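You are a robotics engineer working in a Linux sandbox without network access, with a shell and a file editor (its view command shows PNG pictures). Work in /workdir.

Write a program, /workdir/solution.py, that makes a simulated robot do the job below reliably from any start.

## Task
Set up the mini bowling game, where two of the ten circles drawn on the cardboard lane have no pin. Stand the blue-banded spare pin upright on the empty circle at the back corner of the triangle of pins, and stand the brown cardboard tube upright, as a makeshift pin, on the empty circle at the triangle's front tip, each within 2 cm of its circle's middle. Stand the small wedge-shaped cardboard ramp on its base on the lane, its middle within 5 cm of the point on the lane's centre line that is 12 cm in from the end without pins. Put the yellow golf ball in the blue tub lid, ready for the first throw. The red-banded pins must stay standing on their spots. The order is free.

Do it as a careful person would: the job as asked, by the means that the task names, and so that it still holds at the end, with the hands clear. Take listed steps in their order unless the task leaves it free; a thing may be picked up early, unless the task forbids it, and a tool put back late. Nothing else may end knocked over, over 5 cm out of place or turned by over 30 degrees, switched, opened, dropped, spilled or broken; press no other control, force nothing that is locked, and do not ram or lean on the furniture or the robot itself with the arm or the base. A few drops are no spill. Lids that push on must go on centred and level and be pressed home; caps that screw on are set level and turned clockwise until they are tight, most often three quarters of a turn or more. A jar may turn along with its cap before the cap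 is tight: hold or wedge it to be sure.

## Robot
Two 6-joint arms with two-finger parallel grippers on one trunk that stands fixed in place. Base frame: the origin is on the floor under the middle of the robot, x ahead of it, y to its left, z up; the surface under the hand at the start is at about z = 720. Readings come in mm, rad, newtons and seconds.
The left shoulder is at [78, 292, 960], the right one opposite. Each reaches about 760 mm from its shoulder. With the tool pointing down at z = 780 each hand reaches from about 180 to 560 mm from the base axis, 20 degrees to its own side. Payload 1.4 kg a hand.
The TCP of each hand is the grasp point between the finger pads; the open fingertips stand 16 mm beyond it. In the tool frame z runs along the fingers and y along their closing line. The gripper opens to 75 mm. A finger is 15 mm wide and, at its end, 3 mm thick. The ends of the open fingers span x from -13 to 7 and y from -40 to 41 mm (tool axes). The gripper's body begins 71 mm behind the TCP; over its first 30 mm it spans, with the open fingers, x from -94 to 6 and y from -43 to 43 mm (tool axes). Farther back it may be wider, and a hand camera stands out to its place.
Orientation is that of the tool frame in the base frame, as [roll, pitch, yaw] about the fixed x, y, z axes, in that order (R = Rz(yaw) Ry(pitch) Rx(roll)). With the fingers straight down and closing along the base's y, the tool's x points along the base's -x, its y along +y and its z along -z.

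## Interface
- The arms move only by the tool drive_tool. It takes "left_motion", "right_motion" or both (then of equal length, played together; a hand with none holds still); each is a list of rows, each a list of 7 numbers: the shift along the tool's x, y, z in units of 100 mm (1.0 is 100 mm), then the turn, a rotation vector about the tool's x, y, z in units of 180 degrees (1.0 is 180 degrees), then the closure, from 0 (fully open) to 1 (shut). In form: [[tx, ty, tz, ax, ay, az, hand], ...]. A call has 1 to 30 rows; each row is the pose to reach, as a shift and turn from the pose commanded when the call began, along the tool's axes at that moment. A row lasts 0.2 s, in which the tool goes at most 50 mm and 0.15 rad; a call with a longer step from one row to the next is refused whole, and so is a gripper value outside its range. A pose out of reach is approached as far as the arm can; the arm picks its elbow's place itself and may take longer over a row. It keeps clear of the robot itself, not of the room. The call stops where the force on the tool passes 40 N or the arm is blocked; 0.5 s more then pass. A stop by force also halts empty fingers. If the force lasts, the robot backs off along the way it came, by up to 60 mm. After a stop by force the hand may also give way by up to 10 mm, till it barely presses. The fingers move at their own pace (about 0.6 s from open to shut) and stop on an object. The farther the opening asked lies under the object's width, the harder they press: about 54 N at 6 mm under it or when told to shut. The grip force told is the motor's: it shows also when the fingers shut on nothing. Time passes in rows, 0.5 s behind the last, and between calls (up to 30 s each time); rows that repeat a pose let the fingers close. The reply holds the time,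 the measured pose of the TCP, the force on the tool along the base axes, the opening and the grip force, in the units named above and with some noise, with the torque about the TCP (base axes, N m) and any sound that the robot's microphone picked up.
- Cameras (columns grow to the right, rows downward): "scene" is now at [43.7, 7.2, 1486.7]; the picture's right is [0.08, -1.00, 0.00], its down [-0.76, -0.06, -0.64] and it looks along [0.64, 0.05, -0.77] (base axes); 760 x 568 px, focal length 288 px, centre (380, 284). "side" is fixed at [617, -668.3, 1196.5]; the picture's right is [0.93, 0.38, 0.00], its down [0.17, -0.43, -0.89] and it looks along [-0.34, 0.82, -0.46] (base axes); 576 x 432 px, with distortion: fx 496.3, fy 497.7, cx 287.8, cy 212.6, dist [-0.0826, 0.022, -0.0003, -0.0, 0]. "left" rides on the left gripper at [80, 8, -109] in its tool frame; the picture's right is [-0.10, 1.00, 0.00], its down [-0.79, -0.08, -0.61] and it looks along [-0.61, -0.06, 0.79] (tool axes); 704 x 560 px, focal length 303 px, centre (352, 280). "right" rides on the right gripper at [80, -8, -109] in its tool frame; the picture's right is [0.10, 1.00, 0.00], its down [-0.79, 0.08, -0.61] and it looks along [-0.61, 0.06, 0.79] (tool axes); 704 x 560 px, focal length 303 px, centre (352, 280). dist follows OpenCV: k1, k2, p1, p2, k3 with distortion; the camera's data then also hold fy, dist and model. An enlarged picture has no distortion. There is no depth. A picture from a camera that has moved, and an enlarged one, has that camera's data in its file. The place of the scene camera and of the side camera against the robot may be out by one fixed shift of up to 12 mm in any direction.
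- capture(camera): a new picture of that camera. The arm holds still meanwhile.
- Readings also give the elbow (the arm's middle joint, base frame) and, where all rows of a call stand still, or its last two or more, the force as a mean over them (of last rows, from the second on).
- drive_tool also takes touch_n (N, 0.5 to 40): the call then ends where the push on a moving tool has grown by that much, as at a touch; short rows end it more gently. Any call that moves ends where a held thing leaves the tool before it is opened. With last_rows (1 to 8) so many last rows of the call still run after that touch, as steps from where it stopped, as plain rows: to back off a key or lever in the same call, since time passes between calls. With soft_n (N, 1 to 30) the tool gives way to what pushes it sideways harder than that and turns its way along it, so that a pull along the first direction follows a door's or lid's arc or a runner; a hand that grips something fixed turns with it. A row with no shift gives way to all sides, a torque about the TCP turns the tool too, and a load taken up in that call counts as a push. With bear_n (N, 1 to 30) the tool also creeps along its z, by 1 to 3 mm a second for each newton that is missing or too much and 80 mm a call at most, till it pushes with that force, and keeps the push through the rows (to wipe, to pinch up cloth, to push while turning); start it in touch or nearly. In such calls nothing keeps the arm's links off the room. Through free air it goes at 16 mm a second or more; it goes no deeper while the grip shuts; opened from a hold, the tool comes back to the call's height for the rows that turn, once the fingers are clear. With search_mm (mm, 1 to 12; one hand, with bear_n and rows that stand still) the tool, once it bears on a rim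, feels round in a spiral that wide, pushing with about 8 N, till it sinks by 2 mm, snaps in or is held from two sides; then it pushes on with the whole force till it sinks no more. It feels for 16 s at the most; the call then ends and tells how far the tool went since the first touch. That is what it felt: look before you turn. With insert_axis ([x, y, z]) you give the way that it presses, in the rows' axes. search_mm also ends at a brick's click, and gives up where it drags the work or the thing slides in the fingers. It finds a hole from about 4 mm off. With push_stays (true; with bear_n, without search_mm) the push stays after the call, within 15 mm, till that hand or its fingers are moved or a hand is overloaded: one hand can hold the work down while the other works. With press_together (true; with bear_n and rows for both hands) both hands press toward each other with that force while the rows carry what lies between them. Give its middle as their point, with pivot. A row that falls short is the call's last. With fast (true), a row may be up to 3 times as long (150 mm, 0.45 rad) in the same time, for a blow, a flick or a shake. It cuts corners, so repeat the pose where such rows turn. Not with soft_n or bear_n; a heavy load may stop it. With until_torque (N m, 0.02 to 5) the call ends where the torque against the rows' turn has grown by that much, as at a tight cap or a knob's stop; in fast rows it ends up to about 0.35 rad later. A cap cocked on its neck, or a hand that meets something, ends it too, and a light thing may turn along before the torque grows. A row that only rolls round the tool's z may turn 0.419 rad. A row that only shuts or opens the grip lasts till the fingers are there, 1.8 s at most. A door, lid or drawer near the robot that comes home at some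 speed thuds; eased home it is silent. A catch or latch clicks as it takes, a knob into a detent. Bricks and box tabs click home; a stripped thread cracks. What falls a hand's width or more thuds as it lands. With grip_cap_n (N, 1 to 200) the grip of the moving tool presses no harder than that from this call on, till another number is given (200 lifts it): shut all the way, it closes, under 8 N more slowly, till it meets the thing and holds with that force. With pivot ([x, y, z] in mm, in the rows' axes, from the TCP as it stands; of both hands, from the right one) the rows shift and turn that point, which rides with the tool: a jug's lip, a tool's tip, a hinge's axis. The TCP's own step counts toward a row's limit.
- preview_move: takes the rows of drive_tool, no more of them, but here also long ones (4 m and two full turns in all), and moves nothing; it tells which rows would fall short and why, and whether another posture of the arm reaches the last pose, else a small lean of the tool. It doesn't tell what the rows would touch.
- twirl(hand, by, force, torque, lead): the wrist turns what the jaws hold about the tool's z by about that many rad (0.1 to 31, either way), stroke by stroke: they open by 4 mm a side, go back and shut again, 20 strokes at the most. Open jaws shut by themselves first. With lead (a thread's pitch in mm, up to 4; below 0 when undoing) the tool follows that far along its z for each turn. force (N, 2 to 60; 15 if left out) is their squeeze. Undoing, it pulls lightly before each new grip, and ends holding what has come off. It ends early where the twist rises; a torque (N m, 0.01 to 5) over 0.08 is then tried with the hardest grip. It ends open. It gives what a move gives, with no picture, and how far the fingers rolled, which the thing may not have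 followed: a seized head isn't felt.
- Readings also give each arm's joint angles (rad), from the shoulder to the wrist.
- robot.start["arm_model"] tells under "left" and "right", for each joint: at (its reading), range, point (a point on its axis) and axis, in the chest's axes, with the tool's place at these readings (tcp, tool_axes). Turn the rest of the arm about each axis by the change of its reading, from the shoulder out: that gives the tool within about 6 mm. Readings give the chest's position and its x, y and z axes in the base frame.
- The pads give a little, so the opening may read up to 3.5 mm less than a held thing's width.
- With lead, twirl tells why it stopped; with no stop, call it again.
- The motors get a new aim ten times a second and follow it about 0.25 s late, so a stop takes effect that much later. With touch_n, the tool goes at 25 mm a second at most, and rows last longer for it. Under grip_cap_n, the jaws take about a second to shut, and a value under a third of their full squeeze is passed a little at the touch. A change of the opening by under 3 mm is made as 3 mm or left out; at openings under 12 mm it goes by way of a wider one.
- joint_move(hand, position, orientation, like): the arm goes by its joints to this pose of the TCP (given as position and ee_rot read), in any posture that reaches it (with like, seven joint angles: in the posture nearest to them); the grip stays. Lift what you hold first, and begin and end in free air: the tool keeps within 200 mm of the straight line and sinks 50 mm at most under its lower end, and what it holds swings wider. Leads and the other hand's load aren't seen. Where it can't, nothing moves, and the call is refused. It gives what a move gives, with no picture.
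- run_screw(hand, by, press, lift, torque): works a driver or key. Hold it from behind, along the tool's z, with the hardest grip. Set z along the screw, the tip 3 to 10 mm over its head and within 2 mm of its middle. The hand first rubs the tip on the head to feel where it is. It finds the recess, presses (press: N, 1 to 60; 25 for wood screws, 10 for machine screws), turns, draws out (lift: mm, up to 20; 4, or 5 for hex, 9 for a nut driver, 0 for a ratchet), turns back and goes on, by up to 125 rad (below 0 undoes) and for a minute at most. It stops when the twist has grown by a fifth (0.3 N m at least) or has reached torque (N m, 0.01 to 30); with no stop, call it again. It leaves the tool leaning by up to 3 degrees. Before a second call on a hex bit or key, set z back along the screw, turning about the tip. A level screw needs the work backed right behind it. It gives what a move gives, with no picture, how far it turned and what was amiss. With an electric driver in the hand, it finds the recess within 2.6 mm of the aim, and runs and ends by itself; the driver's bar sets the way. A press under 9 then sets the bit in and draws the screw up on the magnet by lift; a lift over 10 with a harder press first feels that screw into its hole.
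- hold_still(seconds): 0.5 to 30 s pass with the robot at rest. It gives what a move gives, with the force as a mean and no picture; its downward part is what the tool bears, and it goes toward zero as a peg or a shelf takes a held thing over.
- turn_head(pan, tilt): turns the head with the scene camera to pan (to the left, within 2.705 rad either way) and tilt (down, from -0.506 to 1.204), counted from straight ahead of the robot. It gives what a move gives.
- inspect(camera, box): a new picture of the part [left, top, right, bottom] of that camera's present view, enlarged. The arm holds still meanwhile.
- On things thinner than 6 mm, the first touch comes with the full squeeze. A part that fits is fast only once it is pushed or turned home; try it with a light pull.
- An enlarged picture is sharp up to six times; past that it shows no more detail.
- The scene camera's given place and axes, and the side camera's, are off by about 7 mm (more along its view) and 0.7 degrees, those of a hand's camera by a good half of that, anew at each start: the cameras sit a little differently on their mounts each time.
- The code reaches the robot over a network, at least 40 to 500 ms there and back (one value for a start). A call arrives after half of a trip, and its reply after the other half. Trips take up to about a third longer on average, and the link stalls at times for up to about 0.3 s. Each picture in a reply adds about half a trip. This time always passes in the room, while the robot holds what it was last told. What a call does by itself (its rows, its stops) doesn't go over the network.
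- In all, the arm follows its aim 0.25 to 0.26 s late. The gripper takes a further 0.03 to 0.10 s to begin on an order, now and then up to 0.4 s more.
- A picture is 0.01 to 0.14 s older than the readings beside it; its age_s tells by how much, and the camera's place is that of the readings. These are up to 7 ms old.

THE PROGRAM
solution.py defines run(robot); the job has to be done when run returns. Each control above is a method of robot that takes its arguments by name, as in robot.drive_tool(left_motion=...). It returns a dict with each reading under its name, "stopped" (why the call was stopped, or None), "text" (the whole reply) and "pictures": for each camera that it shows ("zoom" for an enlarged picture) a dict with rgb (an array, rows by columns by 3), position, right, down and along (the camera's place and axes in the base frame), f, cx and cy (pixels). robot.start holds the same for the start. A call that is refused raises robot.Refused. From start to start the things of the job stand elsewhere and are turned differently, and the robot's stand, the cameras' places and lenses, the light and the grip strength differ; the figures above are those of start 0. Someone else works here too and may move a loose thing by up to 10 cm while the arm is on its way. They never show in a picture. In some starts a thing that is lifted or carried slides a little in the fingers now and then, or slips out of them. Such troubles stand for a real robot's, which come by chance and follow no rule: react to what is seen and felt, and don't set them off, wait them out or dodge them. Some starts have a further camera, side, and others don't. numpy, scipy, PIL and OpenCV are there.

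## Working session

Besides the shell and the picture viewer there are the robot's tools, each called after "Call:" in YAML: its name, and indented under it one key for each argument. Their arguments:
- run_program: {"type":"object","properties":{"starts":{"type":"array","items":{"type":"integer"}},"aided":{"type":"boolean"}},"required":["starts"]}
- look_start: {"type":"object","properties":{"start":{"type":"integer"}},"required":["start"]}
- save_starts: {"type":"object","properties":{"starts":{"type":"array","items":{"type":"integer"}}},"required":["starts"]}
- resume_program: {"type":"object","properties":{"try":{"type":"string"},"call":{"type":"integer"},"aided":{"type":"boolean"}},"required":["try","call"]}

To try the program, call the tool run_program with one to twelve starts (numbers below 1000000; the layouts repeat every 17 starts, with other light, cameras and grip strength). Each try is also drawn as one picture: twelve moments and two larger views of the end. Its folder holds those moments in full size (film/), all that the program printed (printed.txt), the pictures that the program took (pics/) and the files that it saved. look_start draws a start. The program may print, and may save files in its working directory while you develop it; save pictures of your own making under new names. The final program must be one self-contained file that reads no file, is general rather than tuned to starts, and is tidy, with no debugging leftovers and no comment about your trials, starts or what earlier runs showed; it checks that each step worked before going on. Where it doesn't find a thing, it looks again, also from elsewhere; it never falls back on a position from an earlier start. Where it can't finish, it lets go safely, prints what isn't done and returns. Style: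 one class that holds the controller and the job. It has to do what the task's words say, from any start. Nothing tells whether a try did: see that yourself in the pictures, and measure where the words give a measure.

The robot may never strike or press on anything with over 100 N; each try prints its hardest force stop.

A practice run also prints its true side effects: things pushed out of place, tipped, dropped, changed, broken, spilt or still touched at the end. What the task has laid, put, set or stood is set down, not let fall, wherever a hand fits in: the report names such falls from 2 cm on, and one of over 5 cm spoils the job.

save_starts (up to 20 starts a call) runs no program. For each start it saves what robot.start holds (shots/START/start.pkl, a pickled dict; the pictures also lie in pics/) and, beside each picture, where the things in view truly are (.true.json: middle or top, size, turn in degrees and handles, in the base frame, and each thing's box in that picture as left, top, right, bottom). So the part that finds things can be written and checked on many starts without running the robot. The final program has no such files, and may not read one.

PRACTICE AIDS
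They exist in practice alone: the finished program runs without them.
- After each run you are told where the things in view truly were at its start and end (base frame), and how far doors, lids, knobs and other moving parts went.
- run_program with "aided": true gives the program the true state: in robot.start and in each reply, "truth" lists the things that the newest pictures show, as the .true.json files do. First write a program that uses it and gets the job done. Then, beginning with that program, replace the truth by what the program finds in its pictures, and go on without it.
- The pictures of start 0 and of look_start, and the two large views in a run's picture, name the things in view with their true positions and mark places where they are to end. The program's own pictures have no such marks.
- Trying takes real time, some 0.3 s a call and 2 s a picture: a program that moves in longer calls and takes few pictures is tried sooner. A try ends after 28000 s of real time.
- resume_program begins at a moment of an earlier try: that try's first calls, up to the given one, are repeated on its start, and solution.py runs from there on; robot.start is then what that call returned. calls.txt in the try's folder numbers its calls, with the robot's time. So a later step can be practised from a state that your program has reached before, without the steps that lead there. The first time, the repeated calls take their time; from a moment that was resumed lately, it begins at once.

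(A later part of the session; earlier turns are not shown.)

```bash
cd /workdir && cat src/e_job.py
```

```text
# ---------------------------------------------------------------- the job

STEPS = {
    "ramp": "standing the ramp on the head of the lane",
    "tube": "standing the tube on the front circle",
    "pin": "standing the spare pin on the corner circle",
    "ball": "putting the yellow ball in the lid",
}
LOOSE = ("ramp", "tube", "lid", "ball", "pin", "white ball")
FOUND = 0.6
ATTEMPTS = 6


class BowlingSetup:
    """Maps the table, moves one thing, and maps it again, until all is in place.

    A step that goes wrong raises RuntimeError; the hand then lets go safely and withdraws.
    """

    def __init__(self, robot):
        self.robot, self.troubles = robot, (RuntimeError, robot.Refused)
        self.arms = [make_arm(name, robot.start) for name in ("left", "right")]
        self.lane = self.corner = None
        self.red_pins, self.fallen_pins = [], 0
        self.things = {}
        self.trusted, self.dropped = set(LOOSE), set()

    def run(self):
        attempts, mishaps, undone = dict.fromkeys(STEPS, 0), 0, list(STEPS)
        while mishaps < ATTEMPTS:
            try:
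                self.survey()
                undone = [kind for kind in STEPS if not self.in_place(kind)]
                left = [kind for kind in undone if attempts[kind] < ATTEMPTS]
                if not left:
                    break
                kind = min(left, key=lambda k: attempts[k] // 3)
                plan = self.choose_plan(kind)
                attempts[kind] += 1 if plan else 3
                if plan:
                    self.attempt(kind, plan)
            except self.troubles as trouble:
                print(f"While looking over the table: {trouble}")
                mishaps += 1
                for arm in self.arms:
                    self.let_go(arm)
        for kind in undone:
            print(f"Not done: {STEPS[kind]}.")
        if self.fallen_pins:
            print(f"Not done: {self.fallen_pins} red-banded pin(s) are not seen on their spots.")
        elif not undone:
            print("The bowling game is set up.")

    def attempt(self, kind, plan):
        """The ball is kept in the hand while a lid that has been moved is looked for."""
        lying = is_lying(self.things[kind])
        for _ in range(3):
            try:
                if not plan.arm.held:
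                    self.pick(plan, self.things[kind])
                return self.place(plan.arm, self.destinations(kind, lying))
            except self.troubles as trouble:
                print(f"While {STEPS[kind]}: {trouble}")
            if kind != "ball" or not plan.arm.held:
                break
            self.survey()
        self.let_go(plan.arm)

    # ---- what is wanted

    def goals(self, kind):
        """The tube and the pin stand a little off centre, away from the red pins."""
        if kind == "tube":
            return [goal(self.lane, SPOTS[FRONT_SPOT] - 8 * X, approach=-20 * X)]
        if kind == "pin":
            outward = np.sign(SPOTS[self.corner, 1]) * Y
            return [goal(self.lane, SPOTS[self.corner] + 4 * X + 2 * outward, approach=10 * X)]
        if kind == "ramp":
            return [goal(self.lane, RAMP_SPOT + side * Y, penalty=abs(side) / 4)
                    for side in (0, -14, 14, -28, 28)]
        return [goal(self.things["lid"], (x, y, LID_FLOOR), penalty=np.hypot(x, y) / 4)
                for x, y in ((0, 0), (15, 0), (-15, 0), (0, 15), (0, -15)) if "lid" in self.things]

    def free_places(self, outs=(180, 260), **attitude):
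        """Places on the table between the lane and the robot."""
        toward_robot = -np.sign(self.lane.pose[0, 1])
        return [goal(self.lane, (along, toward_robot * out, 0), penalty=out / 100, **attitude)
                for along, out in product((-160, -80, 0, 80, 160), outs)]

    def destinations(self, kind, lying):
        """Lists of places for a thing, the most wanted first.

        A lying thing is stood up on the open table, or else laid where there is room to do that.
        """
        if not lying:
            return [self.goals(kind), self.free_places()]
        alongside = dict(rest=lying_pose(kind), yaws=(-10, 0, 10, 170, 180, 190))
        return [self.free_places(), self.free_places((210, 250), **alongside)]

    def in_place(self, kind):
        thing = self.things.get(kind)
        support = self.things.get("lid") if kind == "ball" else self.lane
        if thing is None or support is None or kind in self.dropped:
            return False
        spot, reach = {"ramp": (RAMP_SPOT, 42), "tube": (SPOTS[FRONT_SPOT], 17),
                       "pin": (SPOTS[self.corner], 17), "ball": (LID_FLOOR * Z, 36)}[kind]
        miss = placed(inv(support.pose), thing.pose[:3, 3]) - spot
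        return norm(miss[:2]) < reach and abs(miss[2]) < 8 and lean(thing.pose) < 8

    # ---- mapping the table

    def others(self, thing=None):
        return [t for t in (self.lane, *self.red_pins, *self.things.values()) if t is not thing]

    def survey(self):
        """Brings the map up to date, with the hands out of the head camera's way."""
        for arm in self.arms:
            self.park(arm)
        held = [arm.held.kind for arm in self.arms if arm.held]
        missing = [kind for kind in LOOSE if kind not in held]
        for pan, margin in ((0.05, 0), (0.35, 120), (-0.3, 120)):
            view = self.head_view(pan, margin)
            if self.find_lane(view):
                missing = self.find_all(view, missing)
                if set(missing) <= {"white ball"}:
                    return
        if self.lane is None:
            raise RuntimeError("the lane is not seen")
        for arm in self.arms:
            for lookout in self.lookouts(arm):
                if set(missing) <= {"white ball"}:
                    break
                self.travel(arm, lookout)
                view = self.look(arm)
                missing = self.find_all(view, missing) if view.matched else missing
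            self.park(arm)

    def head_view(self, pan, margin):
        """The table as one sharp picture, pieced together from enlarged ones."""
        self.read(self.robot.turn_head(pan=pan, tilt=1.05))
        picture = self.robot.capture(camera="scene")["pictures"]["scene"]
        whole = make_view(picture, camera_pose(picture))
        area = (160, 790 + margin), (-330 - margin, 450 + margin)
        pixels = project(whole, np.vstack([rectangle(*area, TABLE + z) for z in (0, 100)]))[0]
        size = np.array(whole.free.shape[::-1])
        low, high = np.maximum(pixels.min(0), 0), np.minimum(pixels.max(0), size)
        tile = size * whole.focal / 1200
        corners = [np.linspace(a, b - t, int(np.ceil(max(b - a - t, 0) / (0.9 * t))) + 1)
                   for a, b, t in zip(low, high, tile)]
        boxes = [[int(v) for v in (*corner, *(corner + tile))] for corner in product(*corners)]
        picture = stitched([self.robot.inspect(camera="scene", box=box)["pictures"]["zoom"]
                            for box in boxes])
        view = make_view(picture, camera_pose(picture))
        mask_blocks(view, pose(12 * X), [[rectangle(*BEAM[:2], z) for z in BEAM[2]]])
        return view

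    def find_lane(self, view):
        """Sets the head camera right by the lane, which the first time fixes the map."""
        lane = self.lane or search(view, "lane", resting_poses("lane")[0], table_places(12))[1]
        if lane is None:
            return False
        lane.pose[2, 3] = TABLE
        pins = {i: body("red pin", lane.pose @ pose(SPOTS[i])) for i in range(1, len(SPOTS))}
        marks = [lane] + [pin for i, pin in pins.items() if i not in CORNER_SPOTS]
        centre = lane.pose[:3, 3]
        movers = [([view], centre, spread(8, 0.7))]
        if self.lane is None:
            movers = [([view], centre, spread((1, 1, 14), (1, 1, 0.1))),
                      ([lane, *pins.values()], centre, spread((12, 12, 0), (0, 0, 2)))]
        if lock(view, marks, movers, self.things.values())[0] < FOUND:
            return False
        if self.lane is None:
            self.corner = min(CORNER_SPOTS, key=lambda i: agreement(view, [pins[i]], marks)[0][0])
            self.lane, self.red_pins = lane, [pin for i, pin in pins.items() if i != self.corner]
        self.fallen_pins = int((agreement(view, self.red_pins, [lane])[0] < 0.5).sum())
        return True

    def find_all(self, view, kinds):
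        """Looks for things, first where they were; returns the kinds that are not found."""
        lost = [kind for kind in kinds if not self.follow_up(view, kind)]
        for kind in lost:
            self.things.pop(kind, None)
        return [kind for kind in lost if not self.find_anew(view, kind)]

    def follow_up(self, view, kind):
        if kind not in self.things:
            return False
        thing = body(kind, self.grounded(self.things[kind]))
        doubt = spread((8, 8, 2), (0, 0, 0) if "ball" in kind or kind == "lid" else (1, 1, 4))
        if lock(view, [thing], [([thing], centre_of(thing), doubt)],
                self.others(self.things[kind]))[0] < FOUND + 0.05:
            return False
        self.things[kind].pose = thing.pose
        return True

    def grounded(self, thing):
        """The pose in which a thing rests on the table or the lane straight below it."""
        in_lane = (np.abs(placed(inv(self.lane.pose), centre_of(thing))[:2]) < (245, 105)).all()
        return shifted(thing.pose, Z * (TABLE + in_lane * LANE_FLOOR - skin_of(thing)[:, 2].min()))

    def find_anew(self, view, kind):
        places = table_places(6)
        inside = np.abs(placed(inv(self.lane.pose), places)[:, :2])
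        regions = (places[(inside > (255, 115)).any(1)],
                   places[(inside < (240, 95)).all(1)] + LANE_FLOOR * Z)
        best = FOUND, None
        for poses, region in product(resting_poses(kind), regions):
            if best[0] < 0.8:
                best = max(best, search(view, kind, poses, region, self.others()), key=lambda r: r[0])
        if best[1] is not None:
            self.things[kind] = best[1]
        return best[1] is not None

    # ---- seeing from the hand

    def lookouts(self, arm):
        """Poses from which the hand camera overlooks the table."""
        frames = np.array([
            hand_pose((x, arm.side * y, TABLE + z), arm.side * heading, tilt)
            for x, y, z, heading, tilt in ((380, 120, 230, -25, 5), (290, 230, 170, 0, -10),
                                           (480, 180, 200, -10, 10), (290, 30, 170, -20, -10))])
        return frames[solve_anywhere(arm, frames)[1]]

    def hand_view(self, arm):
        picture = self.robot.capture(camera=arm.name)["pictures"][arm.name]
        view = make_view(picture, arm.mount)
        if not arm.calibrated:
            fingers = Record(shape=finger_outline(arm.width), pose=np.eye(4))
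            movers = [([view], arm.mount[:3, 3], spread(5, 0.5))]
            if lock(view, [fingers], movers, enough=0.92)[0] > 0.8:
                arm.mount, arm.calibrated = view.pose, True
            view.pose = arm.mount
        mask_blocks(view, np.eye(4), gripper_blocks(arm.width))
        view.pose = tool_pose(arm) @ arm.mount
        return view

    def look(self, arm, target=None):
        """Learns from a picture where the hand, its load and the target truly are.

        Returns the view, which tells whether the picture matched the map.
        """
        view, tool, riders = self.hand_view(arm), tool_pose(arm), []
        if arm.held:
            self.measure_grip(arm, view)
            riders = [arm.held]
        movers = [([view, *riders], tool[:3, 3], tool_doubt(arm))]
        if target:
            before = target.pose
            yaw = 1.5 if target.kind == "ramp" or is_lying(target) else 0
            movers.append(([target], centre_of(target), spread((3, 3, 0.5), (0, 0, yaw))))
        share, covariance = lock(view, self.others(arm.held), movers, riders, enough=0.75)
        view.matched = share > FOUND and arm.calibrated
        if view.matched:
            learn(arm, view.pose @ inv(arm.mount), covariance)
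        elif target:
            target.pose = before
        view.pose = tool_pose(arm) @ arm.mount
        ride_along(arm)
        return view

    def measure_grip(self, arm, view):
        """Finds how the load sits in the fingers now; it may have slid down or swung."""
        held, tool = arm.held, tool_pose(arm)
        doubt = spread((3, 1, 3), (0.7, 4, 0.7), tool[:3, :3])
        if held.kind == "ball":
            doubt = spread((0.1, 0.1, 3), 0)
        before, best = held.grip, FOUND
        for degrees, drop in product((0, 7, 14, 22), (0, 6, 13)):
            held.pose = tool @ sagged(held.kind, before, tool, drop, degrees)
            share = lock(view, [held], [([held], tool[:3, 3], doubt)], self.others(held), 0.4)[0]
            if share > best:
                best, held.grip = share + 0.03, inv(tool) @ held.pose
        held.pose = tool @ held.grip

    def watch(self, arm, target):
        """Looks, and makes sure that the target and the things around are where the map has them."""
        view = self.look(arm, target)
        if not view.matched:
            self.read(self.robot.hold_still(seconds=2))
            arm.travel += 450
            view = self.look(arm, target)
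        things = self.others(arm.held)
        shares, lengths = agreement(view, things, [arm.held] if arm.held else [])
        if not view.matched and lengths.sum() > 300:
            raise RuntimeError("the hand camera's picture does not match the map")
        for thing, share, length in zip(things, shares, lengths):
            if thing is target and length > 60 and share < 0.5:
                raise RuntimeError(f"the {thing.kind} is no longer where it was")
            if (length > 120 and share < 0.3 and thing.kind in self.trusted and not arm.held
                    and not self.follow_up(view, thing.kind)):
                self.trusted.remove(thing.kind)
                raise RuntimeError(f"the {thing.kind} seems to have moved")

    # ---- moving things

    def choose_plan(self, kind):
        """A way to the thing's goal or, failing that, to where it can be gripped anew."""
        if kind not in self.things or not self.goals(kind):
            return print(f"A thing that is needed for {STEPS[kind]} is not seen.")
        thing = self.things[kind]
        room = make_room(self.lane, self.others(thing))
        for goals in self.destinations(kind, is_lying(thing)):
            for plan in plans(self.arms, room, thing, goals):
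                stations = [plan.grasp, *plan.route.corners, release_pose(plan.release, plan.grip)]
                if self.robot_allows(plan.arm, plan.shaft[-1], stations):
                    return plan
        return print(f"No clear way is found for {STEPS[kind]}.")

    def robot_allows(self, arm, joints, stations):
        """Whether the robot's own check finds these poses within reach and clear of itself."""
        rows = drive_rows(arm, np.vstack([joints, solve(arm, stations, joints)[0]]))
        reply = self.robot.preview_move(**{arm.name + "_motion": rows})
        return not reply.get(arm.name + " hand would fall short")

    def calibrate(self, arm):
        """Has a hand look over the table once before it first goes near anything."""
        for lookout in self.lookouts(arm):
            if not arm.located:
                self.travel(arm, lookout)
                arm.located = self.look(arm).matched
        if not arm.located:
            raise RuntimeError("the hand camera does not recognise the table")

    def pick(self, plan, thing):
        arm, hold = plan.arm, plan.hold
        thing.pose, thing.hold = plan.frame, hold
        grip = inv(plan.grasp) @ thing.pose
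        self.calibrate(arm)
        self.set_opening(arm, opening_for(hold))
        hover = above(plan.grasp, 75)
        self.travel(arm, hover)
        self.watch(arm, thing)
        for height in (55, 20, 0):
            if height < hover[2, 3] - plan.grasp[2, 3] - 10:
                self.move(arm, shifted(thing.pose @ inv(grip), height * Z), 10, settle=2)
                self.watch(arm, thing)
        if distance(tool_pose(arm), thing.pose @ inv(grip)) > 3.5:
            self.move(arm, thing.pose @ inv(grip), 5, settle=1)
        self.set_opening(arm, 0, grip_cap_n=hold.force)
        if abs(arm.width - hold.width + 2) > 7:
            raise RuntimeError(f"the fingers closed to {arm.width:.0f} mm")
        thing.grip = inv(tool_pose(arm)) @ thing.pose
        thing.grip[1, 3] -= placed(thing.grip, hold.point)[1]
        arm.held = thing
        self.move(arm, shifted(tool_pose(arm), 15 * Z), 6)
        self.look(arm)

    def place(self, arm, goal_lists):
        """Carries the load to a goal from the first list that offers one, and sets it down."""
        for _ in range(4):
            release, route = self.choose_route(arm, goal_lists)
            if self.carry(arm, route):
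                break
        else:
            raise RuntimeError("it keeps shifting in the fingers")
        self.set_down(arm, release)

    def carry(self, arm, route):
        """Follows a route; returns False, and stops, where the load has shifted in the fingers."""
        planned = load_points(arm.held.kind, arm.held.grip)
        for corner in route.corners:
            if distance(tool_pose(arm), corner) > 10:
                self.move(arm, corner, 14)
                self.look(arm)
                if norm(load_points(arm.held.kind, arm.held.grip) - planned, axis=1).max() > 18:
                    return False
        return True

    def set_down(self, arm, release):
        thing, support = arm.held, release.goal.support
        clearing = lowest(tool_pose(arm)[None] @ thing.grip, thing.shape.skin[:, :3])[0] - TABLE
        approach = support.pose[:3, :3] @ release.goal.approach
        stages = [approach + Z * height for height in (65, 35, 12) if height < clearing - 5]
        for offset in (*stages, 6 * Z):
            self.watch(arm, None if support is self.lane else support)
            self.move(arm, shifted(release_pose(release, thing.grip), offset), 7, settle=2)
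        for stroke in range(4):
            self.watch(arm, None)
            start, end = tool_pose(arm), release_pose(release, thing.grip)
            if stroke and start[2, 3] - end[2, 3] < 1.5:
                break
            self.move(arm, shifted(end, -1.5 * Z), 4)
            if stroke and start[2, 3] - tool_pose(arm)[2, 3] < 0.7:
                break
        self.release(arm)
        self.dropped.discard(thing.kind)

    def choose_route(self, arm, goal_lists):
        thing = arm.held
        room = make_room(self.lane, self.others(thing))
        for goals in filter(None, goal_lists):
            options = releases(arm, room, thing.hold, thing.grip, goals, (0, -5, 5), 12)
            for release in sorted(options, key=lambda option: swing(
                    tool_pose(arm), release_pose(option, thing.grip)) - option.merit):
                route = carry_route(arm, room, thing.hold, thing.grip, arm.joints, release)
                if route and self.robot_allows(arm, arm.joints,
                                               [*route.corners, release_pose(release, thing.grip)]):
                    return release, route
        raise RuntimeError("no clear way to carry it is found")

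    def note_fall(self, arm):
        """A thing that has fallen is first looked for straight below, and is set down anew."""
        thing, arm.held = arm.held, None
        thing.pose = pose(thing.pose[:3, 3], turn(Z, bearing(thing.pose[:, 0])))
        self.dropped.add(thing.kind)

    def release(self, arm):
        width = arm.held.hold.width if arm.held else arm.width
        arm.held = None
        self.set_opening(arm, min(width + RELEASE, 75))

    def let_go(self, arm):
        """Sets a load down on the table, or else straight below, and opens the fingers."""
        if arm.held:
            try:
                self.place(arm, [self.free_places()])
            except self.troubles as trouble:
                print(f"While setting it aside: {trouble}")
        if arm.held:
            tool = tool_pose(arm)
            drop = lowest(tool[None] @ arm.held.grip, arm.held.shape.skin[:, :3])[0] - TABLE
            try:
                self.move(arm, shifted(tool, -drop * Z), 5, touch_n=8)
            except self.troubles as trouble:
                print(f"While lowering it: {trouble}")
        if arm.closure == 1:
            self.release(arm)

    # ---- moving the arms

    def park(self, arm):
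        home = hand_pose((190, arm.side * 350, TABLE + 270), 10 - 30 * arm.side, 0)
        if distance(tool_pose(arm), home) > 50:
            self.travel(arm, home)
        if arm.closure > 0 and not arm.held:
            self.set_opening(arm, 75)

    def travel(self, arm, target):
        """Takes the empty hand up over everything, and then to the target."""
        self.rise(arm)
        joints, reached = solve_anywhere(arm, [target])
        if not reached[0]:
            raise RuntimeError("a pose is out of reach")
        path = np.linspace(arm.joints, joints[0], int(np.abs(joints[0] - arm.joints).max() / 0.06) + 2)
        frames = tool_pose(arm, path)
        sag = np.maximum(ABOVE_ALL + 40 * np.sin(np.linspace(0, np.pi, len(path)))
                         - lowest(frames, hand_points(75)), 0)
        sag[-1] = 0
        self.follow(arm, solve(arm, [shifted(f, s * Z) for f, s in zip(frames, sag)], path)[0][1:])

    def rise(self, arm):
        """Draws the hand straight up, and toward the shoulder where its reach calls for that."""
        start = tool_pose(arm)
        top = above(start, 75)
        if distance(start, top) > 10:
            free = shifted(start, Z * min(48, distance(start, top)))
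            inward = unit((arm.points[0] - start[:3, 3]) * (1, 1, 0))
            ways = [np.vstack([straight(start, free, 8), straight(free, shifted(top, back * inward), 15)])
                    for back in (0, 20, 45, 100)]
            paths = [joint_path(arm, arm.joints, way) for way in ways]
            paths = [path for path in paths if path is not None]
            if paths:
                self.follow(arm, max(paths, key=lambda path: min(path[-1, ELBOW], 0.7)))

    def move(self, arm, target, step, settle=0, **options):
        """Goes straight to a true tool pose, by `step` mm a row, and corrects what is left."""
        path = joint_path(arm, arm.joints, straight(tool_pose(arm), target, step))
        if path is None:
            raise RuntimeError("a pose is out of reach")
        self.follow(arm, path, **options)
        for _ in range(settle):
            miss = twist_between(tool_pose(arm), target)
            if norm(miss[:3]) > 2.5 or norm(miss[3:]) > np.radians(0.9):
                self.follow(arm, path[-1:])

    def follow(self, arm, path, **options):
        start = tool_pose(arm)
        rows, way = commands(arm, path)
        for first in range(0, len(rows), 30):
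            self.drive(arm, rows[first:first + 30], **options)
        arm.travel += distance(start, tool_pose(arm))
        if distance(tool_pose(arm), tool_pose(arm, path[-1])) > 25:
            arm.command, arm.sag = arm.joints, np.zeros(6)
            raise RuntimeError("the arm fell short")
        learn_friction(arm, way)

    def set_opening(self, arm, opening, **options):
        arm.closure = float(1 - opening / 75)
        self.drive(arm, np.tile(arm.command, (3 if opening else 8, 1)), **options)

    def drive(self, arm, joint_commands, **options):
        rows = drive_rows(arm, joint_commands)
        reply = self.robot.drive_tool(**{arm.name + "_motion": rows}, **options)
        self.read(reply)
        arm.command = arm.joints if reply["stopped"] else joint_commands[-1]
        if arm.held and arm.width < arm.held.hold.width - 10:
            self.note_fall(arm)
            raise RuntimeError("it slipped out of the fingers")
        if reply["stopped"]:
            raise RuntimeError(f"the arm was stopped ({reply['stopped']})")

    def read(self, reply):
        for arm in self.arms:
            arm.joints = np.array(reply[arm.name + "_joint angles"])[JOINTS]
            arm.width = reply[arm.name + "_width"]
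            ride_along(arm)


def run(robot):
    BowlingSetup(robot).run()
```

```bash
cd /workdir && cat src/b_vision.py; cat build.sh
```

```text
# ---------------------------------------------------------------- vision

def camera_pose(picture):
    axes = np.c_[picture["right"], picture["down"], picture["along"]]
    return pose(picture["position"], nearest_rotation(axes))


def stitched(tiles):
    """Enlarged pictures from one camera, blended into one picture."""
    focal = min(tile["f"] for tile in tiles)
    corners = np.array([[(np.array(corner) - (tile["cx"], tile["cy"])) * focal / tile["f"]
                         for corner in ((0, 0), tile["rgb"].shape[1::-1])] for tile in tiles])
    origin = corners[:, 0].min(0)
    size = tuple((corners[:, 1].max(0) - origin).astype(int))
    total = 0
    for tile, corner in zip(tiles, corners[:, 0]):
        weight = np.outer(*[np.bartlett(n + 2)[1:-1] for n in tile["rgb"].shape[:2]])
        layers = np.dstack([tile["rgb"] * weight[..., None], weight]).astype(np.float32)
        scale = focal / tile["f"]
        total += cv2.warpAffine(layers, np.c_[scale * np.eye(2), corner - origin + (scale - 1) / 2], size)
    return {**tiles[0], "rgb": total[..., :3] / np.maximum(total[..., 3:], 1e-9),
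            "f": focal, "cx": -origin[0], "cy": -origin[1]}


def make_view(picture, frame):
    """A picture as brightness and two white-balanced colour channels, with its camera."""
    rgb = np.log(cv2.GaussianBlur(np.asarray(picture["rgb"], np.float32), (0, 0), 0.8) + 12)
    red, green, blue = rgb.transpose(2, 0, 1)
    image = np.dstack([rgb.mean(2), red - blue, green - (red + blue) / 2])
    lit = image[::3, ::3][image[::3, ::3, 0] > np.median(image[..., 0]) - 0.3][:, 1:]
    grey = np.zeros(2)
    for radius in (0.3, 0.15):
        near = lit[norm(lit - grey, axis=1) < radius]
        grey = np.median(near, axis=0) if len(near) else grey
    image[..., 1:] -= grey
    brightness, warmth, greenness = image.transpose(2, 0, 1)
    cool_stripe = cv2.morphologyEx(warmth.copy(), cv2.MORPH_BLACKHAT, np.ones((11, 11))) > 0.09
    yellow = (warmth > 0.25) & (greenness > 0.27 * warmth + 0.02)
    colours = [(warmth > 0.14) & ~yellow, yellow,
               (warmth < -0.08) | cool_stripe & (warmth < 0.12), warmth > 0.1,
               (np.abs(warmth - 0.08) < 0.25) & (brightness > np.median(brightness) - 1)]
    image[..., 1:] *= 1.5
    grain = np.median(norm(image[2::4, ::4] - image[:-2:4, ::4], axis=2)) / 2
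    return Record(image=image, colours=np.array(colours), grain=max(0.008, 2 * grain), gaps=None,
                  pose=frame, focal=picture["f"], centre=np.array([picture["cx"], picture["cy"]]),
                  free=np.ones(image.shape[:2], bool))


def project(view, points):
    """Pixels and depths of points."""
    local = (points - view.pose[:3, 3]) @ view.pose[:3, :3]
    depth = np.maximum(local[..., 2], 1e-3)
    return view.centre + view.focal * local[..., :2] / depth[..., None], depth


def lookup(view, points):
    """Rows and columns of points in the picture, and whether they can be seen there."""
    pixels, depth = project(view, points)
    inner = np.clip(pixels, 3, np.array(view.free.shape[::-1]) - 4)
    columns, rows = np.moveaxis(inner.astype(int), -1, 0)
    return rows, columns, (inner == pixels).all(-1) & (depth > 20) & view.free[rows, columns]


def mask_blocks(view, frame, blocks):
    """Leaves out the part of the picture that these convex blocks cover."""
    covered = np.zeros(view.free.shape, np.uint8)
    for block in blocks:
        pixels = project(view, placed(frame, np.vstack(block)))[0]
        cv2.fillConvexPoly(covered, cv2.convexHull(np.clip(pixels, -5e3, 5e3).astype(np.int32)), 1)
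    view.free &= cv2.dilate(covered, np.ones((9, 9), np.uint8)) == 0


def in_sight(view, points, things):
    seen = np.flatnonzero(lookup(view, points)[2])
    for thing in things:
        back = inv(thing.pose)
        eye = placed(back, view.pose[:3, 3])
        seen = seen[~hidden_by(thing.shape, eye, placed(back, points[seen]))]
    return seen


def visible_edges(view, things, others=()):
    """For each thing, the rows of its outline that neither the things nor the others hide."""
    rows = [outline(t.shape, placed(inv(t.pose), view.pose[:3, 3])) for t in things]
    points = np.vstack([placed(t.pose, r[:, :3]) for t, r in zip(things, rows)])
    seen = np.zeros(len(points), bool)
    seen[in_sight(view, points, [*things, *others])] = True
    return [r[s] for r, s in zip(rows, np.split(seen, np.cumsum([len(r) for r in rows])))]


def trace(view, things, edges):
    """Where the edges lie in the picture, and how they move there when their points move."""
    rows = np.vstack([(e.reshape(-1, 3, 3) @ t.pose[:3, :3].T + [t.pose[:3, 3], 0 * Z, 0 * Z])
                      for t, e in zip(things, edges)])
    points = rows[:, 0]
    pixels, depth = project(view, points)
    along, darker = (project(view, points + rows[:, i])[0] - pixels for i in (1, 2))
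    normal = unit(along[:, ::-1] * (-1, 1))
    outward = (normal * (pixels - view.centre)).sum(1) / view.focal
    owner, scale = np.repeat(np.arange(len(things)), [len(e) for e in edges]), view.focal / depth
    return Record(points=points, pixels=pixels, normal=normal, owner=owner,
                  blur=scale * np.array([thing.shape.blur for thing in things])[owner],
                  pull=np.c_[normal, -outward] * scale[:, None] @ view.pose[:3, :3].T,
                  darker=np.sign((darker * normal).sum(1)),
                  length=np.minimum(norm(along, axis=1), 4))


def nearest_edges(view, traced, reach):
    """Offsets (pixels) to the likeliest edge across each traced point, and its strength (0 to 1)."""
    span = int(min(2.5 * reach.max(), 45)) + 3
    offsets = np.arange(-span, span + 1)
    across = traced.pixels[:, None] - 0.5 + traced.normal[:, None] * offsets[:, None]
    along = traced.normal[:, None, ::-1] * (1, -1)
    profile = sum(cv2.remap(view.image, (across + along * side).astype(np.float32), None,
                            cv2.INTER_LINEAR, borderMode=cv2.BORDER_REPLICATE)
                  for side in (-1.5, 0, 1.5)) / 3
    change = (profile[:, 2:] - profile[:, :-2]) / 2
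    slope = norm(change, axis=2) * (change[..., 0] * traced.darker[:, None] <= 0)
    before, at, after, offsets = slope[:, :-2], slope[:, 1:-1], slope[:, 2:], offsets[2:-2]
    strength = np.clip((at - view.grain) / 0.04, 0, 1) * (at > before) * (at >= after)
    merit = strength * np.exp(-0.5 * (offsets / reach[:, None]) ** 2)
    best = np.arange(len(at)), merit.argmax(1)
    bend = np.minimum(before[best] - 2 * at[best] + after[best], -1e-6)
    fine = np.clip((before[best] - after[best]) / bend / 2, -0.5, 0.5)
    return offsets[best[1]] + fine, strength[best]


def fit(view, things, movers, others=(), start=np.zeros(6)):
    """Moves the camera or the things until the outlines lie on the picture's edges.

    Each mover is (members that move as one, pivot, covariance of their twist); a member is a thing
    or the view.  The first mover sets out from the twist `start`; its covariance is returned.
    """
    prior = block_diag(*[mover[2] for mover in movers])
    information = total_information = inv(prior)
    total = np.r_[start, np.zeros(len(prior) - 6)]
    for member in movers[0][0]:
        member.pose = motion(start, movers[0][1]) @ member.pose
    for stage, slack in enumerate((1, 0.8, 0.6, 0.4, 0.3, 0.2, 0.1, 0, 0)):
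        if stage in (0, 4):
            edges = visible_edges(view, things, others)
        traced = trace(view, things, edges)
        if not len(traced.points):
            break
        jacobian = []
        for (members, pivot, _), twist in zip(movers, total.reshape(-1, 6)):
            moved = np.array([any(t is m for m in members) for t in things])[traced.owner]
            sign = moved - 1.0 * any(m is view for m in members)
            lever = traced.points - pivot - twist[:3]
            jacobian.append(sign[:, None] * np.c_[traced.pull, np.cross(lever, traced.pull)])
        jacobian = np.hstack(jacobian)
        doubt = np.sqrt(((jacobian @ prior) * jacobian).sum(1))
        reach = np.hypot(1.2 + 0.4 * traced.blur, slack * np.minimum(doubt, 10))
        offset, strength = nearest_edges(view, traced, reach)
        step = np.zeros(len(prior))
        for _ in range(4):
            miss = (offset - jacobian @ step) / (0.7 * reach)
            weight = strength * traced.length / (12 * reach ** 2 * (1 + miss ** 2) ** 2)
            total_information = information + jacobian.T @ (jacobian * weight[:, None])
            step = np.linalg.solve(total_information,
                                   jacobian.T @ (weight * offset) - information @ total)
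        for (members, pivot, _), twist, change in zip(movers, total.reshape(-1, 6),
                                                      step.reshape(-1, 6)):
            for member in members:
                member.pose = motion(change, pivot + twist[:3]) @ member.pose
        total += step
    return inv(total_information)[:6, :6]


def agreement(view, things, others=()):
    """For each thing: the share of its outline that the picture bears out, and its length (px)."""
    traced = trace(view, things, visible_edges(view, things, others))
    if not len(traced.points):
        return np.zeros(len(things)), np.zeros(len(things))
    reach = 1.2 + traced.blur
    offset, strength = nearest_edges(view, traced, reach)
    borne_out = np.minimum(3 * strength, 1) * (np.abs(offset) < reach)
    length = np.bincount(traced.owner, traced.length, len(things))
    share = np.bincount(traced.owner, traced.length * borne_out, len(things)) / (length + 1e-6)
    for i, thing in enumerate(things):
        rest = [t for t in (*things, *others) if t is not thing]
        share[i] *= colour_matches(view, thing, rest).get(thing.shape.colour, 1)
    return share, length


def visible_skin(view, thing, others=(), count=40):
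    """Some visible points of each of a thing's colours, by colour."""
    patches = {}
    for colour in np.unique(thing.shape.skin[:, 3]).astype(int):
        points = sample(skin_of(thing)[thing.shape.skin[:, 3] == colour], 4 * count)
        points = points[in_sight(view, points, [thing, *others])][:count]
        if len(points) > 4:
            patches[colour] = points
    return patches


def colour_matches(view, thing, others):
    """How well (0 to 1) each of a thing's visible colours is found where it should be."""
    return {colour: min(view.colours[(colour, *lookup(view, points)[:2])].mean() / 0.6, 1)
            for colour, points in visible_skin(view, thing, others).items()}


def sample(rows, count):
    return rows[np.random.default_rng(0).permutation(len(rows))[:count]]


def gap_maps(view):
    """Distances (px) to the nearest pixel of each colour, then to an edge of each direction."""
    if view.gaps is None:
        right, down = (cv2.Sobel(view.image, cv2.CV_32F, *order) / 8 for order in ((1, 0), (0, 1)))
        tensor = ((right + 1j * down) ** 2).sum(2)
        slope = np.sqrt(np.abs(tensor)).astype(np.float32)
        crest = (slope > 2 * view.grain) & (slope > 0.7 * cv2.dilate(slope, np.ones((3, 3))))
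        facing = [np.cos(np.angle(tensor) - 2 * np.pi * k / DIRECTIONS) > 0.75
                  for k in range(DIRECTIONS)]
        view.gaps = np.array([cv2.distanceTransform((~layer).astype(np.uint8), cv2.DIST_L2, 3)
                              for layer in [*view.colours, *(crest & f for f in facing)]])
    return view.gaps


def closeness(view, points, layers, motions, tolerance):
    """For each motion, how near the moved points come to what their layers of gap_maps() mark."""
    if not len(points):
        return np.ones(len(motions))
    rows, columns, seen = lookup(view, placed_each(motions, points))
    near = np.exp(-0.5 * (np.minimum(gap_maps(view)[layers, rows, columns], 99) / tolerance) ** 2)
    return np.where(seen, near, 0.35).mean(1)


def rough_match(view, things, motions, tolerance, others=()):
    """For each motion of the things, a coarse measure of how they would fit the picture."""
    traced = trace(view, things, visible_edges(view, things, others))
    chosen = sample(np.arange(len(traced.points)), 120 * min(len(things), 3))
    angle = np.arctan2(*traced.normal[chosen].T[::-1])
    layers = len(view.colours) + np.round(angle / np.pi * DIRECTIONS).astype(int) % DIRECTIONS
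    skin = np.vstack([np.zeros((0, 4))] + [np.insert(points, 3, colour, axis=1) for thing in things
                      for colour, points in visible_skin(view, thing, others, 15).items()])
    return (closeness(view, traced.points[chosen], layers, motions, tolerance)
            * closeness(view, skin[:, :3], skin[:, 3].astype(int), motions, tolerance))


def leaders(scores, keys, count):
    """Indices of the best scores whose keys lie more than 1 apart."""
    scores, chosen = np.array(scores, float), []
    while len(chosen) < count and len(scores) and scores.max() > 0:
        chosen.append(scores.argmax())
        scores[norm(keys - keys[chosen[-1]], axis=1) <= 1] = 0
    return chosen


def lock(view, things, movers, others=(), enough=0.82):
    """As fit(), but it also tries the first mover's likeliest twists and keeps the best result.

    Returns the share of all the outlines that the picture bears out, and the covariance.
    """
    def starts():
        yield np.zeros(6)
        restore(before)
        group, pivot, doubt = movers[0]
        twists = np.random.default_rng(0).multivariate_normal(np.zeros(6), 2 * doubt, 4000)
        motions = np.array([motion(twist, pivot) for twist in twists])
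        if any(member is view for member in group):
            motions = inv(motions)
        scores = rough_match(view, things, motions, 5, others)
        yield from twists[leaders(scores, twists / np.sqrt(np.diag(doubt)) / 1.5, 5)]

    def restore(poses):
        for member, frame in zip(members, poses):
            member.pose = frame

    members = [member for mover in movers for member in mover[0]]
    before = [member.pose for member in members]
    best = -1, None, before
    for start in starts():
        restore(before)
        covariance = fit(view, things, movers, others, start)
        shares, lengths = agreement(view, things, others)
        share = shares @ lengths / max(lengths.sum(), 50)
        if share > best[0]:
            best = share, covariance, [member.pose for member in members]
        if share > enough:
            break
    restore(best[2])
    return best[:2]


def search(view, kind, poses, places, others=()):
    """The best (agreement, thing) over resting poses at places, clear of the other things."""
    places = places[lookup(view, places + 20 * Z)[2]]
    if not len(places):
        return 0, None
    shifts = np.tile(np.eye(4), (len(places), 1, 1))
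    shifts[:, :3, 3] = places
    tolerance = (9 if kind == "lane" else 5) * view.focal / np.median(project(view, places)[1])
    tiles = np.floor(places[:, :2] / 200) @ (1, 100)
    centre = places[norm(places - places.mean(0), axis=1).argmin()]
    frames, scores = [], []
    for rest in poses:
        coloured = np.ones(len(places), bool)
        for colour, points in visible_skin(view, body(kind, shifted(rest, centre)), count=24).items():
            coloured[coloured] = closeness(view, points - centre, colour, shifts[coloured],
                                           tolerance) > (0.85 if kind == "lane" else 0.7)
        for tile in np.unique(tiles[coloured]):
            group = shifts[coloured & (tiles == tile)]
            middle = group[len(group) // 2]
            score = rough_match(view, [body(kind, middle @ rest)], group @ inv(middle), tolerance)
            for i in np.argsort(-score)[:5]:
                frames.append(group[i] @ rest)
                scores.append(score[i])
    best = 0, None
    if frames:
        keys = np.array([placed(frame, [60 * X, 60 * Z]).ravel() for frame in frames]) / 25
        for i in leaders(scores, keys, 8):
            trial = body(kind, frames[i])
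            if not any(overlap(trial, other) for other in others):
                sway = spread((6, 6, 3 if kind != "lane" else 12), (0, 0, 4))
                fit(view, [trial], [([trial], centre_of(trial), sway)], others)
                (share,), (length,) = agreement(view, [trial], others)
                share *= min(1.5 * min(colour_matches(view, trial, others).values(), default=0), 1)
                if share > best[0] and length > max(60, 0.45 * agreement(view, [trial])[1][0]):
                    best = share, trial
    return best


def overlap(thing, other):
    """Whether two things stand on much the same place."""
    if {thing.kind, other.kind} & {"lane", "lid"}:
        return False
    return norm((centre_of(thing) - centre_of(other))[:2]) < 22


#!/bin/bash
cd /workdir
cat src/a_geometry.py src/b_vision.py src/c_arm.py src/d_plan.py src/e_job.py > solution.py
[ "$1" = final ] || cat dev/tail.py >> solution.py
python -m py_compile solution.py && wc -l solution.py
```

```bash
cd /workdir && for s in 1021 1026 1030; do echo == $s; grep -E 'find_all|!!' runs/016_start$s/trace.txt | grep -o -E '^!!.*|^find_all [0-9]+|ramp \[[^;]*;' | head -8 | tr '\n' ' '; echo; done; echo; grep -h -A2 -E 'opening (left|right) (70|55.6|31.6|43.4) ' runs/016_*/trace.txt | grep follow | sed -E 's/.*miss \[([^]]*)\].*/\1/' | awk '{print $3}' | sort -n | tr '\n' ' '; echo; awk 'length>100 {print FILENAME":"FNR": "length}' src/*.py; cat dev/tail.py | head -80
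```

```text
== 1021
find_all 1 ramp [435.9 -59.6 720.1] y-87 l0 0.94; find_all 17 ramp [592.2   9.9 734.2] y-67 l4 0.82; !! pick RuntimeError('the ramp is no longer where it was') find_all 19 ramp [594.5   8.3 731.6] y-68 l3 0.85; !! survey RuntimeError('the arm fell short') 
== 1026
find_all 1 ramp [414.4 -81.6 719.6] y91 l0 0.93; !! pick RuntimeError('the ramp is no longer where it was') find_all 4 ramp [451.2  -8.7 719.9] y93 l0 0.98; find_all 18 ramp [596.8   1.2 724.1] y71 l0 0.95; find_all 33 
== 1030
find_all 1 ramp [491.5 -28.7 719.2] y90 l0 0.94; !! pick RuntimeError('the ramp is no longer where it was') find_all 4 ramp [516.7  42.  719.4] y90 l0 0.97; find_all 18 ramp [677.5  44.3 724.2] y59 l0 0.90; find_all 33 

-24.4 -10. -7.6 -6.8 -6. -5.4 -4.9 -4.8 -4.3 -4.1 -4. -3.9 -3.4 -3.3 -3.2 -3. -2.9 -2.9 -2.7 -2.5 -2.5 -2.4 -2.4 -2.4 -2.4 -2.3 -2.2 -2.2 -2. -2. -1.7 -1.6 -1.5 -1.5 -1.5 -1.5 -1.4 -1.4 -1.2 -1. -0.9 -0.9 -0.9 -0.8 -0.8 -0.8 -0.7 -0.4 -0.3 -0.2 -0.1 -0.1 -0. 0.3 0.4 0.5 0.5 0.6 0.7 0.7 0.7 0.7 0.8 0.9 0.9 1. 1.1 1.2 1.3 1.4 1.6 1.7 1.8 1.9 1.9 1.9 1.9 2. 2. 2.1 2.1 2.2 2.3 2.3 2.4 2.5 2.6 2.6 2.8 2.9 2.9 3.1 3.1 3.7 3.7 3.9 4.7 5. 
src/a_geometry.py:314: 102
src/b_vision.py:20: 106
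src/b_vision.py:109: 101
src/b_vision.py:300: 102
src/d_plan.py:22: 102
src/d_plan.py:26: 103
src/d_plan.py:67: 102
src/d_plan.py:191: 101
src/e_job.py:209: 102
src/e_job.py:276: 101
src/e_job.py:444: 103
src/e_job.py:458: 106


# ======== development only
import pickle as _pk, time as _time
np.set_printoptions(precision=1, suppress=True, linewidth=200)
_T = open('trace.txt', 'w'); _LOG = []; _N = [0]
def _p(*a): print(*a, file=_T, flush=True)
def _wrap(name, after):
    old = getattr(BowlingSetup, name)
    def new(self, *a, **k):
        t = _time.time()
        try: r = old(self, *a, **k)
        except Exception as e:
            _p('!!', name, repr(e)); raise
        after(self, r, _time.time() - t, *a, **k); return r
    setattr(BowlingSetup, name, new)
def _over(view, things, name):
    im = np.ascontiguousarray(view.rgb[..., ::-1]).astype(np.uint8)
    tr = trace(view, things, visible_edges(view, things))
    for p in tr.pixels: cv2.circle(im, (int(p[0]), int(p[1])), 0, (0, 255, 0), 1)
    _N[0] += 1; cv2.imwrite('o%03d_%s.jpg' % (_N[0], name), im)
_mv = make_view
def make_view(picture, frame):
    global _V
    _V = _mv(picture, frame); _V.rgb = picture['rgb']; _V.picture = picture; return _V
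_look = BowlingSetup.look
def look(self, arm, target=None):
    t = _time.time(); before = tool_pose(arm); g = arm.held and arm.held.grip; tp = target and target.pose
    state = dict(arm={k: v for k, v in vars(arm).items() if k != 'held'}, held=arm.held and arm.held.kind, grip=g, target=target and target.kind,
                 things=[(x.kind, x.pose) for x in self.others()])
    r = _look(self, arm, target); things = self.others(); _over(_V, things, arm.name)
    state['picture'] = {k: v for k, v in _V.picture.items() if k != 'rgb'}; state['n'] = _N[0]; _LOG.append(('look', state))
    sh, ln = agreement(_V, things); tw = twist_between(before, tool_pose(arm))
    k = np.array([x is not arm.held for x in things])
    s = 'look %d %s %s share %.2f at %s corr %s %s' % (_N[0], arm.name, 'ok' if r.matched else 'FAIL', sh[k] @ ln[k] / max(ln[k].sum(), 1), tool_pose(arm)[:3, 3], tw[:3], np.degrees(tw[3:]))
    s += ' ' + ' '.join('%s:%.2f/%d' % (x.kind, a, b) for x, a, b in zip(things, sh, ln) if b > 30 and x.kind != 'red pin')
    if arm.held:
        d = twist_between(g, arm.held.grip); s += ' | held %s lean %.1f dgrip %s %s' % (arm.held.pose[:3, 3], lean(arm.held.pose), placed(arm.held.grip, arm.held.hold.point) - placed(g, arm.held.hold.point), np.degrees(d[3:]))
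    if target: s += ' | dtarget %s' % twist_between(tp, target.pose)[:3]
    _p(s, '%.1fs' % (_time.time() - t)); return r
BowlingSetup.look = look
def _a(self, r, t, view, kinds):
    _pk.dump((dict(view.picture, rgb=view.rgb.astype(np.uint8)), view.pose, view.free, [(x.kind, x.pose) for x in self.others()]), open('v%03d.pkl' % (_N[0] + 1), 'wb')) if r else 0
    _over(view, self.others(), 'survey'); sh, ln = agreement(view, self.others())
    _p('find_all %d missing %s red %.2f fallen %d' % (_N[0], r, sh[1:9].min(), self.fallen_pins), ' '.join('%s %s y%.0f l%.0f %.2f;' % (x.kind, x.pose[:3, 3], bearing(x.pose[:, 0]), lean(x.pose), a) for x, a in zip(self.others(), sh) if x.kind != 'red pin'), '%.0fs' % t)
_wrap('find_all', _a)
_wrap('find_lane', lambda self, r, t, view: r or _p('LANE NOT FOUND'))
def _ht(f): return 'h%.0f t%.0f' % (bearing(np.cross(f[:3, 1], Z)), np.degrees(np.arctan2(f[:3, 2] @ np.cross(f[:3, 1], Z), -f[2, 2])))
_wrap('choose_plan', lambda self, r, t, kind: _p('!! choose none', kind) if r is None else _p('PLAN', kind, r.arm.name, r.grasp[:3, 3], _ht(r.grasp), '->', r.release.goal.place, _ht(release_pose(r.release, r.grip)), 'merit %.1f' % r.merit, 'z', r.route.corners[1][2, 3].round(), '%.0fs' % t))
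_wrap('choose_route', lambda self, r, t, arm, g: _p('ROUTE', r[0].goal.place, _ht(r[1].corners[1]), 'merit %.1f' % r[0].merit, r[1].corners[1][:3, 3], '%.0fs' % t))
_wrap('set_opening', lambda self, r, t, arm, o, **k: _p('opening', arm.name, o, '->', arm.width))
_follow = BowlingSetup.follow
def follow(self, arm, path, **k):
    q0, c0, sag = arm.joints, arm.command, arm.sag
    try: _follow(self, arm, path, **k)
    finally:
        tw = twist_between(tool_pose(arm, path[-1]), tool_pose(arm))
        _LOG.append(('follow', dict(arm=arm.name, q0=q0, c0=c0, sag=sag, path=path, q=arm.joints, c=arm.command)))
        _p('  follow', arm.name, len(path), tool_pose(arm)[:3, 3], 'miss', tw[:3], np.degrees(tw[3:]), 'F', np.array(_R[arm.name + '_force']), 'w', arm.width, 't', _R['clock'])
BowlingSetup.follow = follow
def _rd(self, r, t, reply):
    global _R; _R = reply
    if reply.get('stopped'): _p('STOPPED', reply['stopped'])
    for k in reply:
        if 'sound' in k or 'hear' in k: _p('SOUND', reply[k])
_wrap('read', _rd)
_wrap('pick', lambda *a: 0); _wrap('place', lambda *a: 0); _wrap('survey', lambda *a: 0)
_wrap('robot_allows', lambda self, r, t, *a: r or _p('preview refused'))
def run(robot):
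    t = _time.time()
    try: BowlingSetup(robot).run()
    finally:
        _pk.dump(_LOG, open('log.pkl', 'wb')); _p('real time', _time.time() - t)
```

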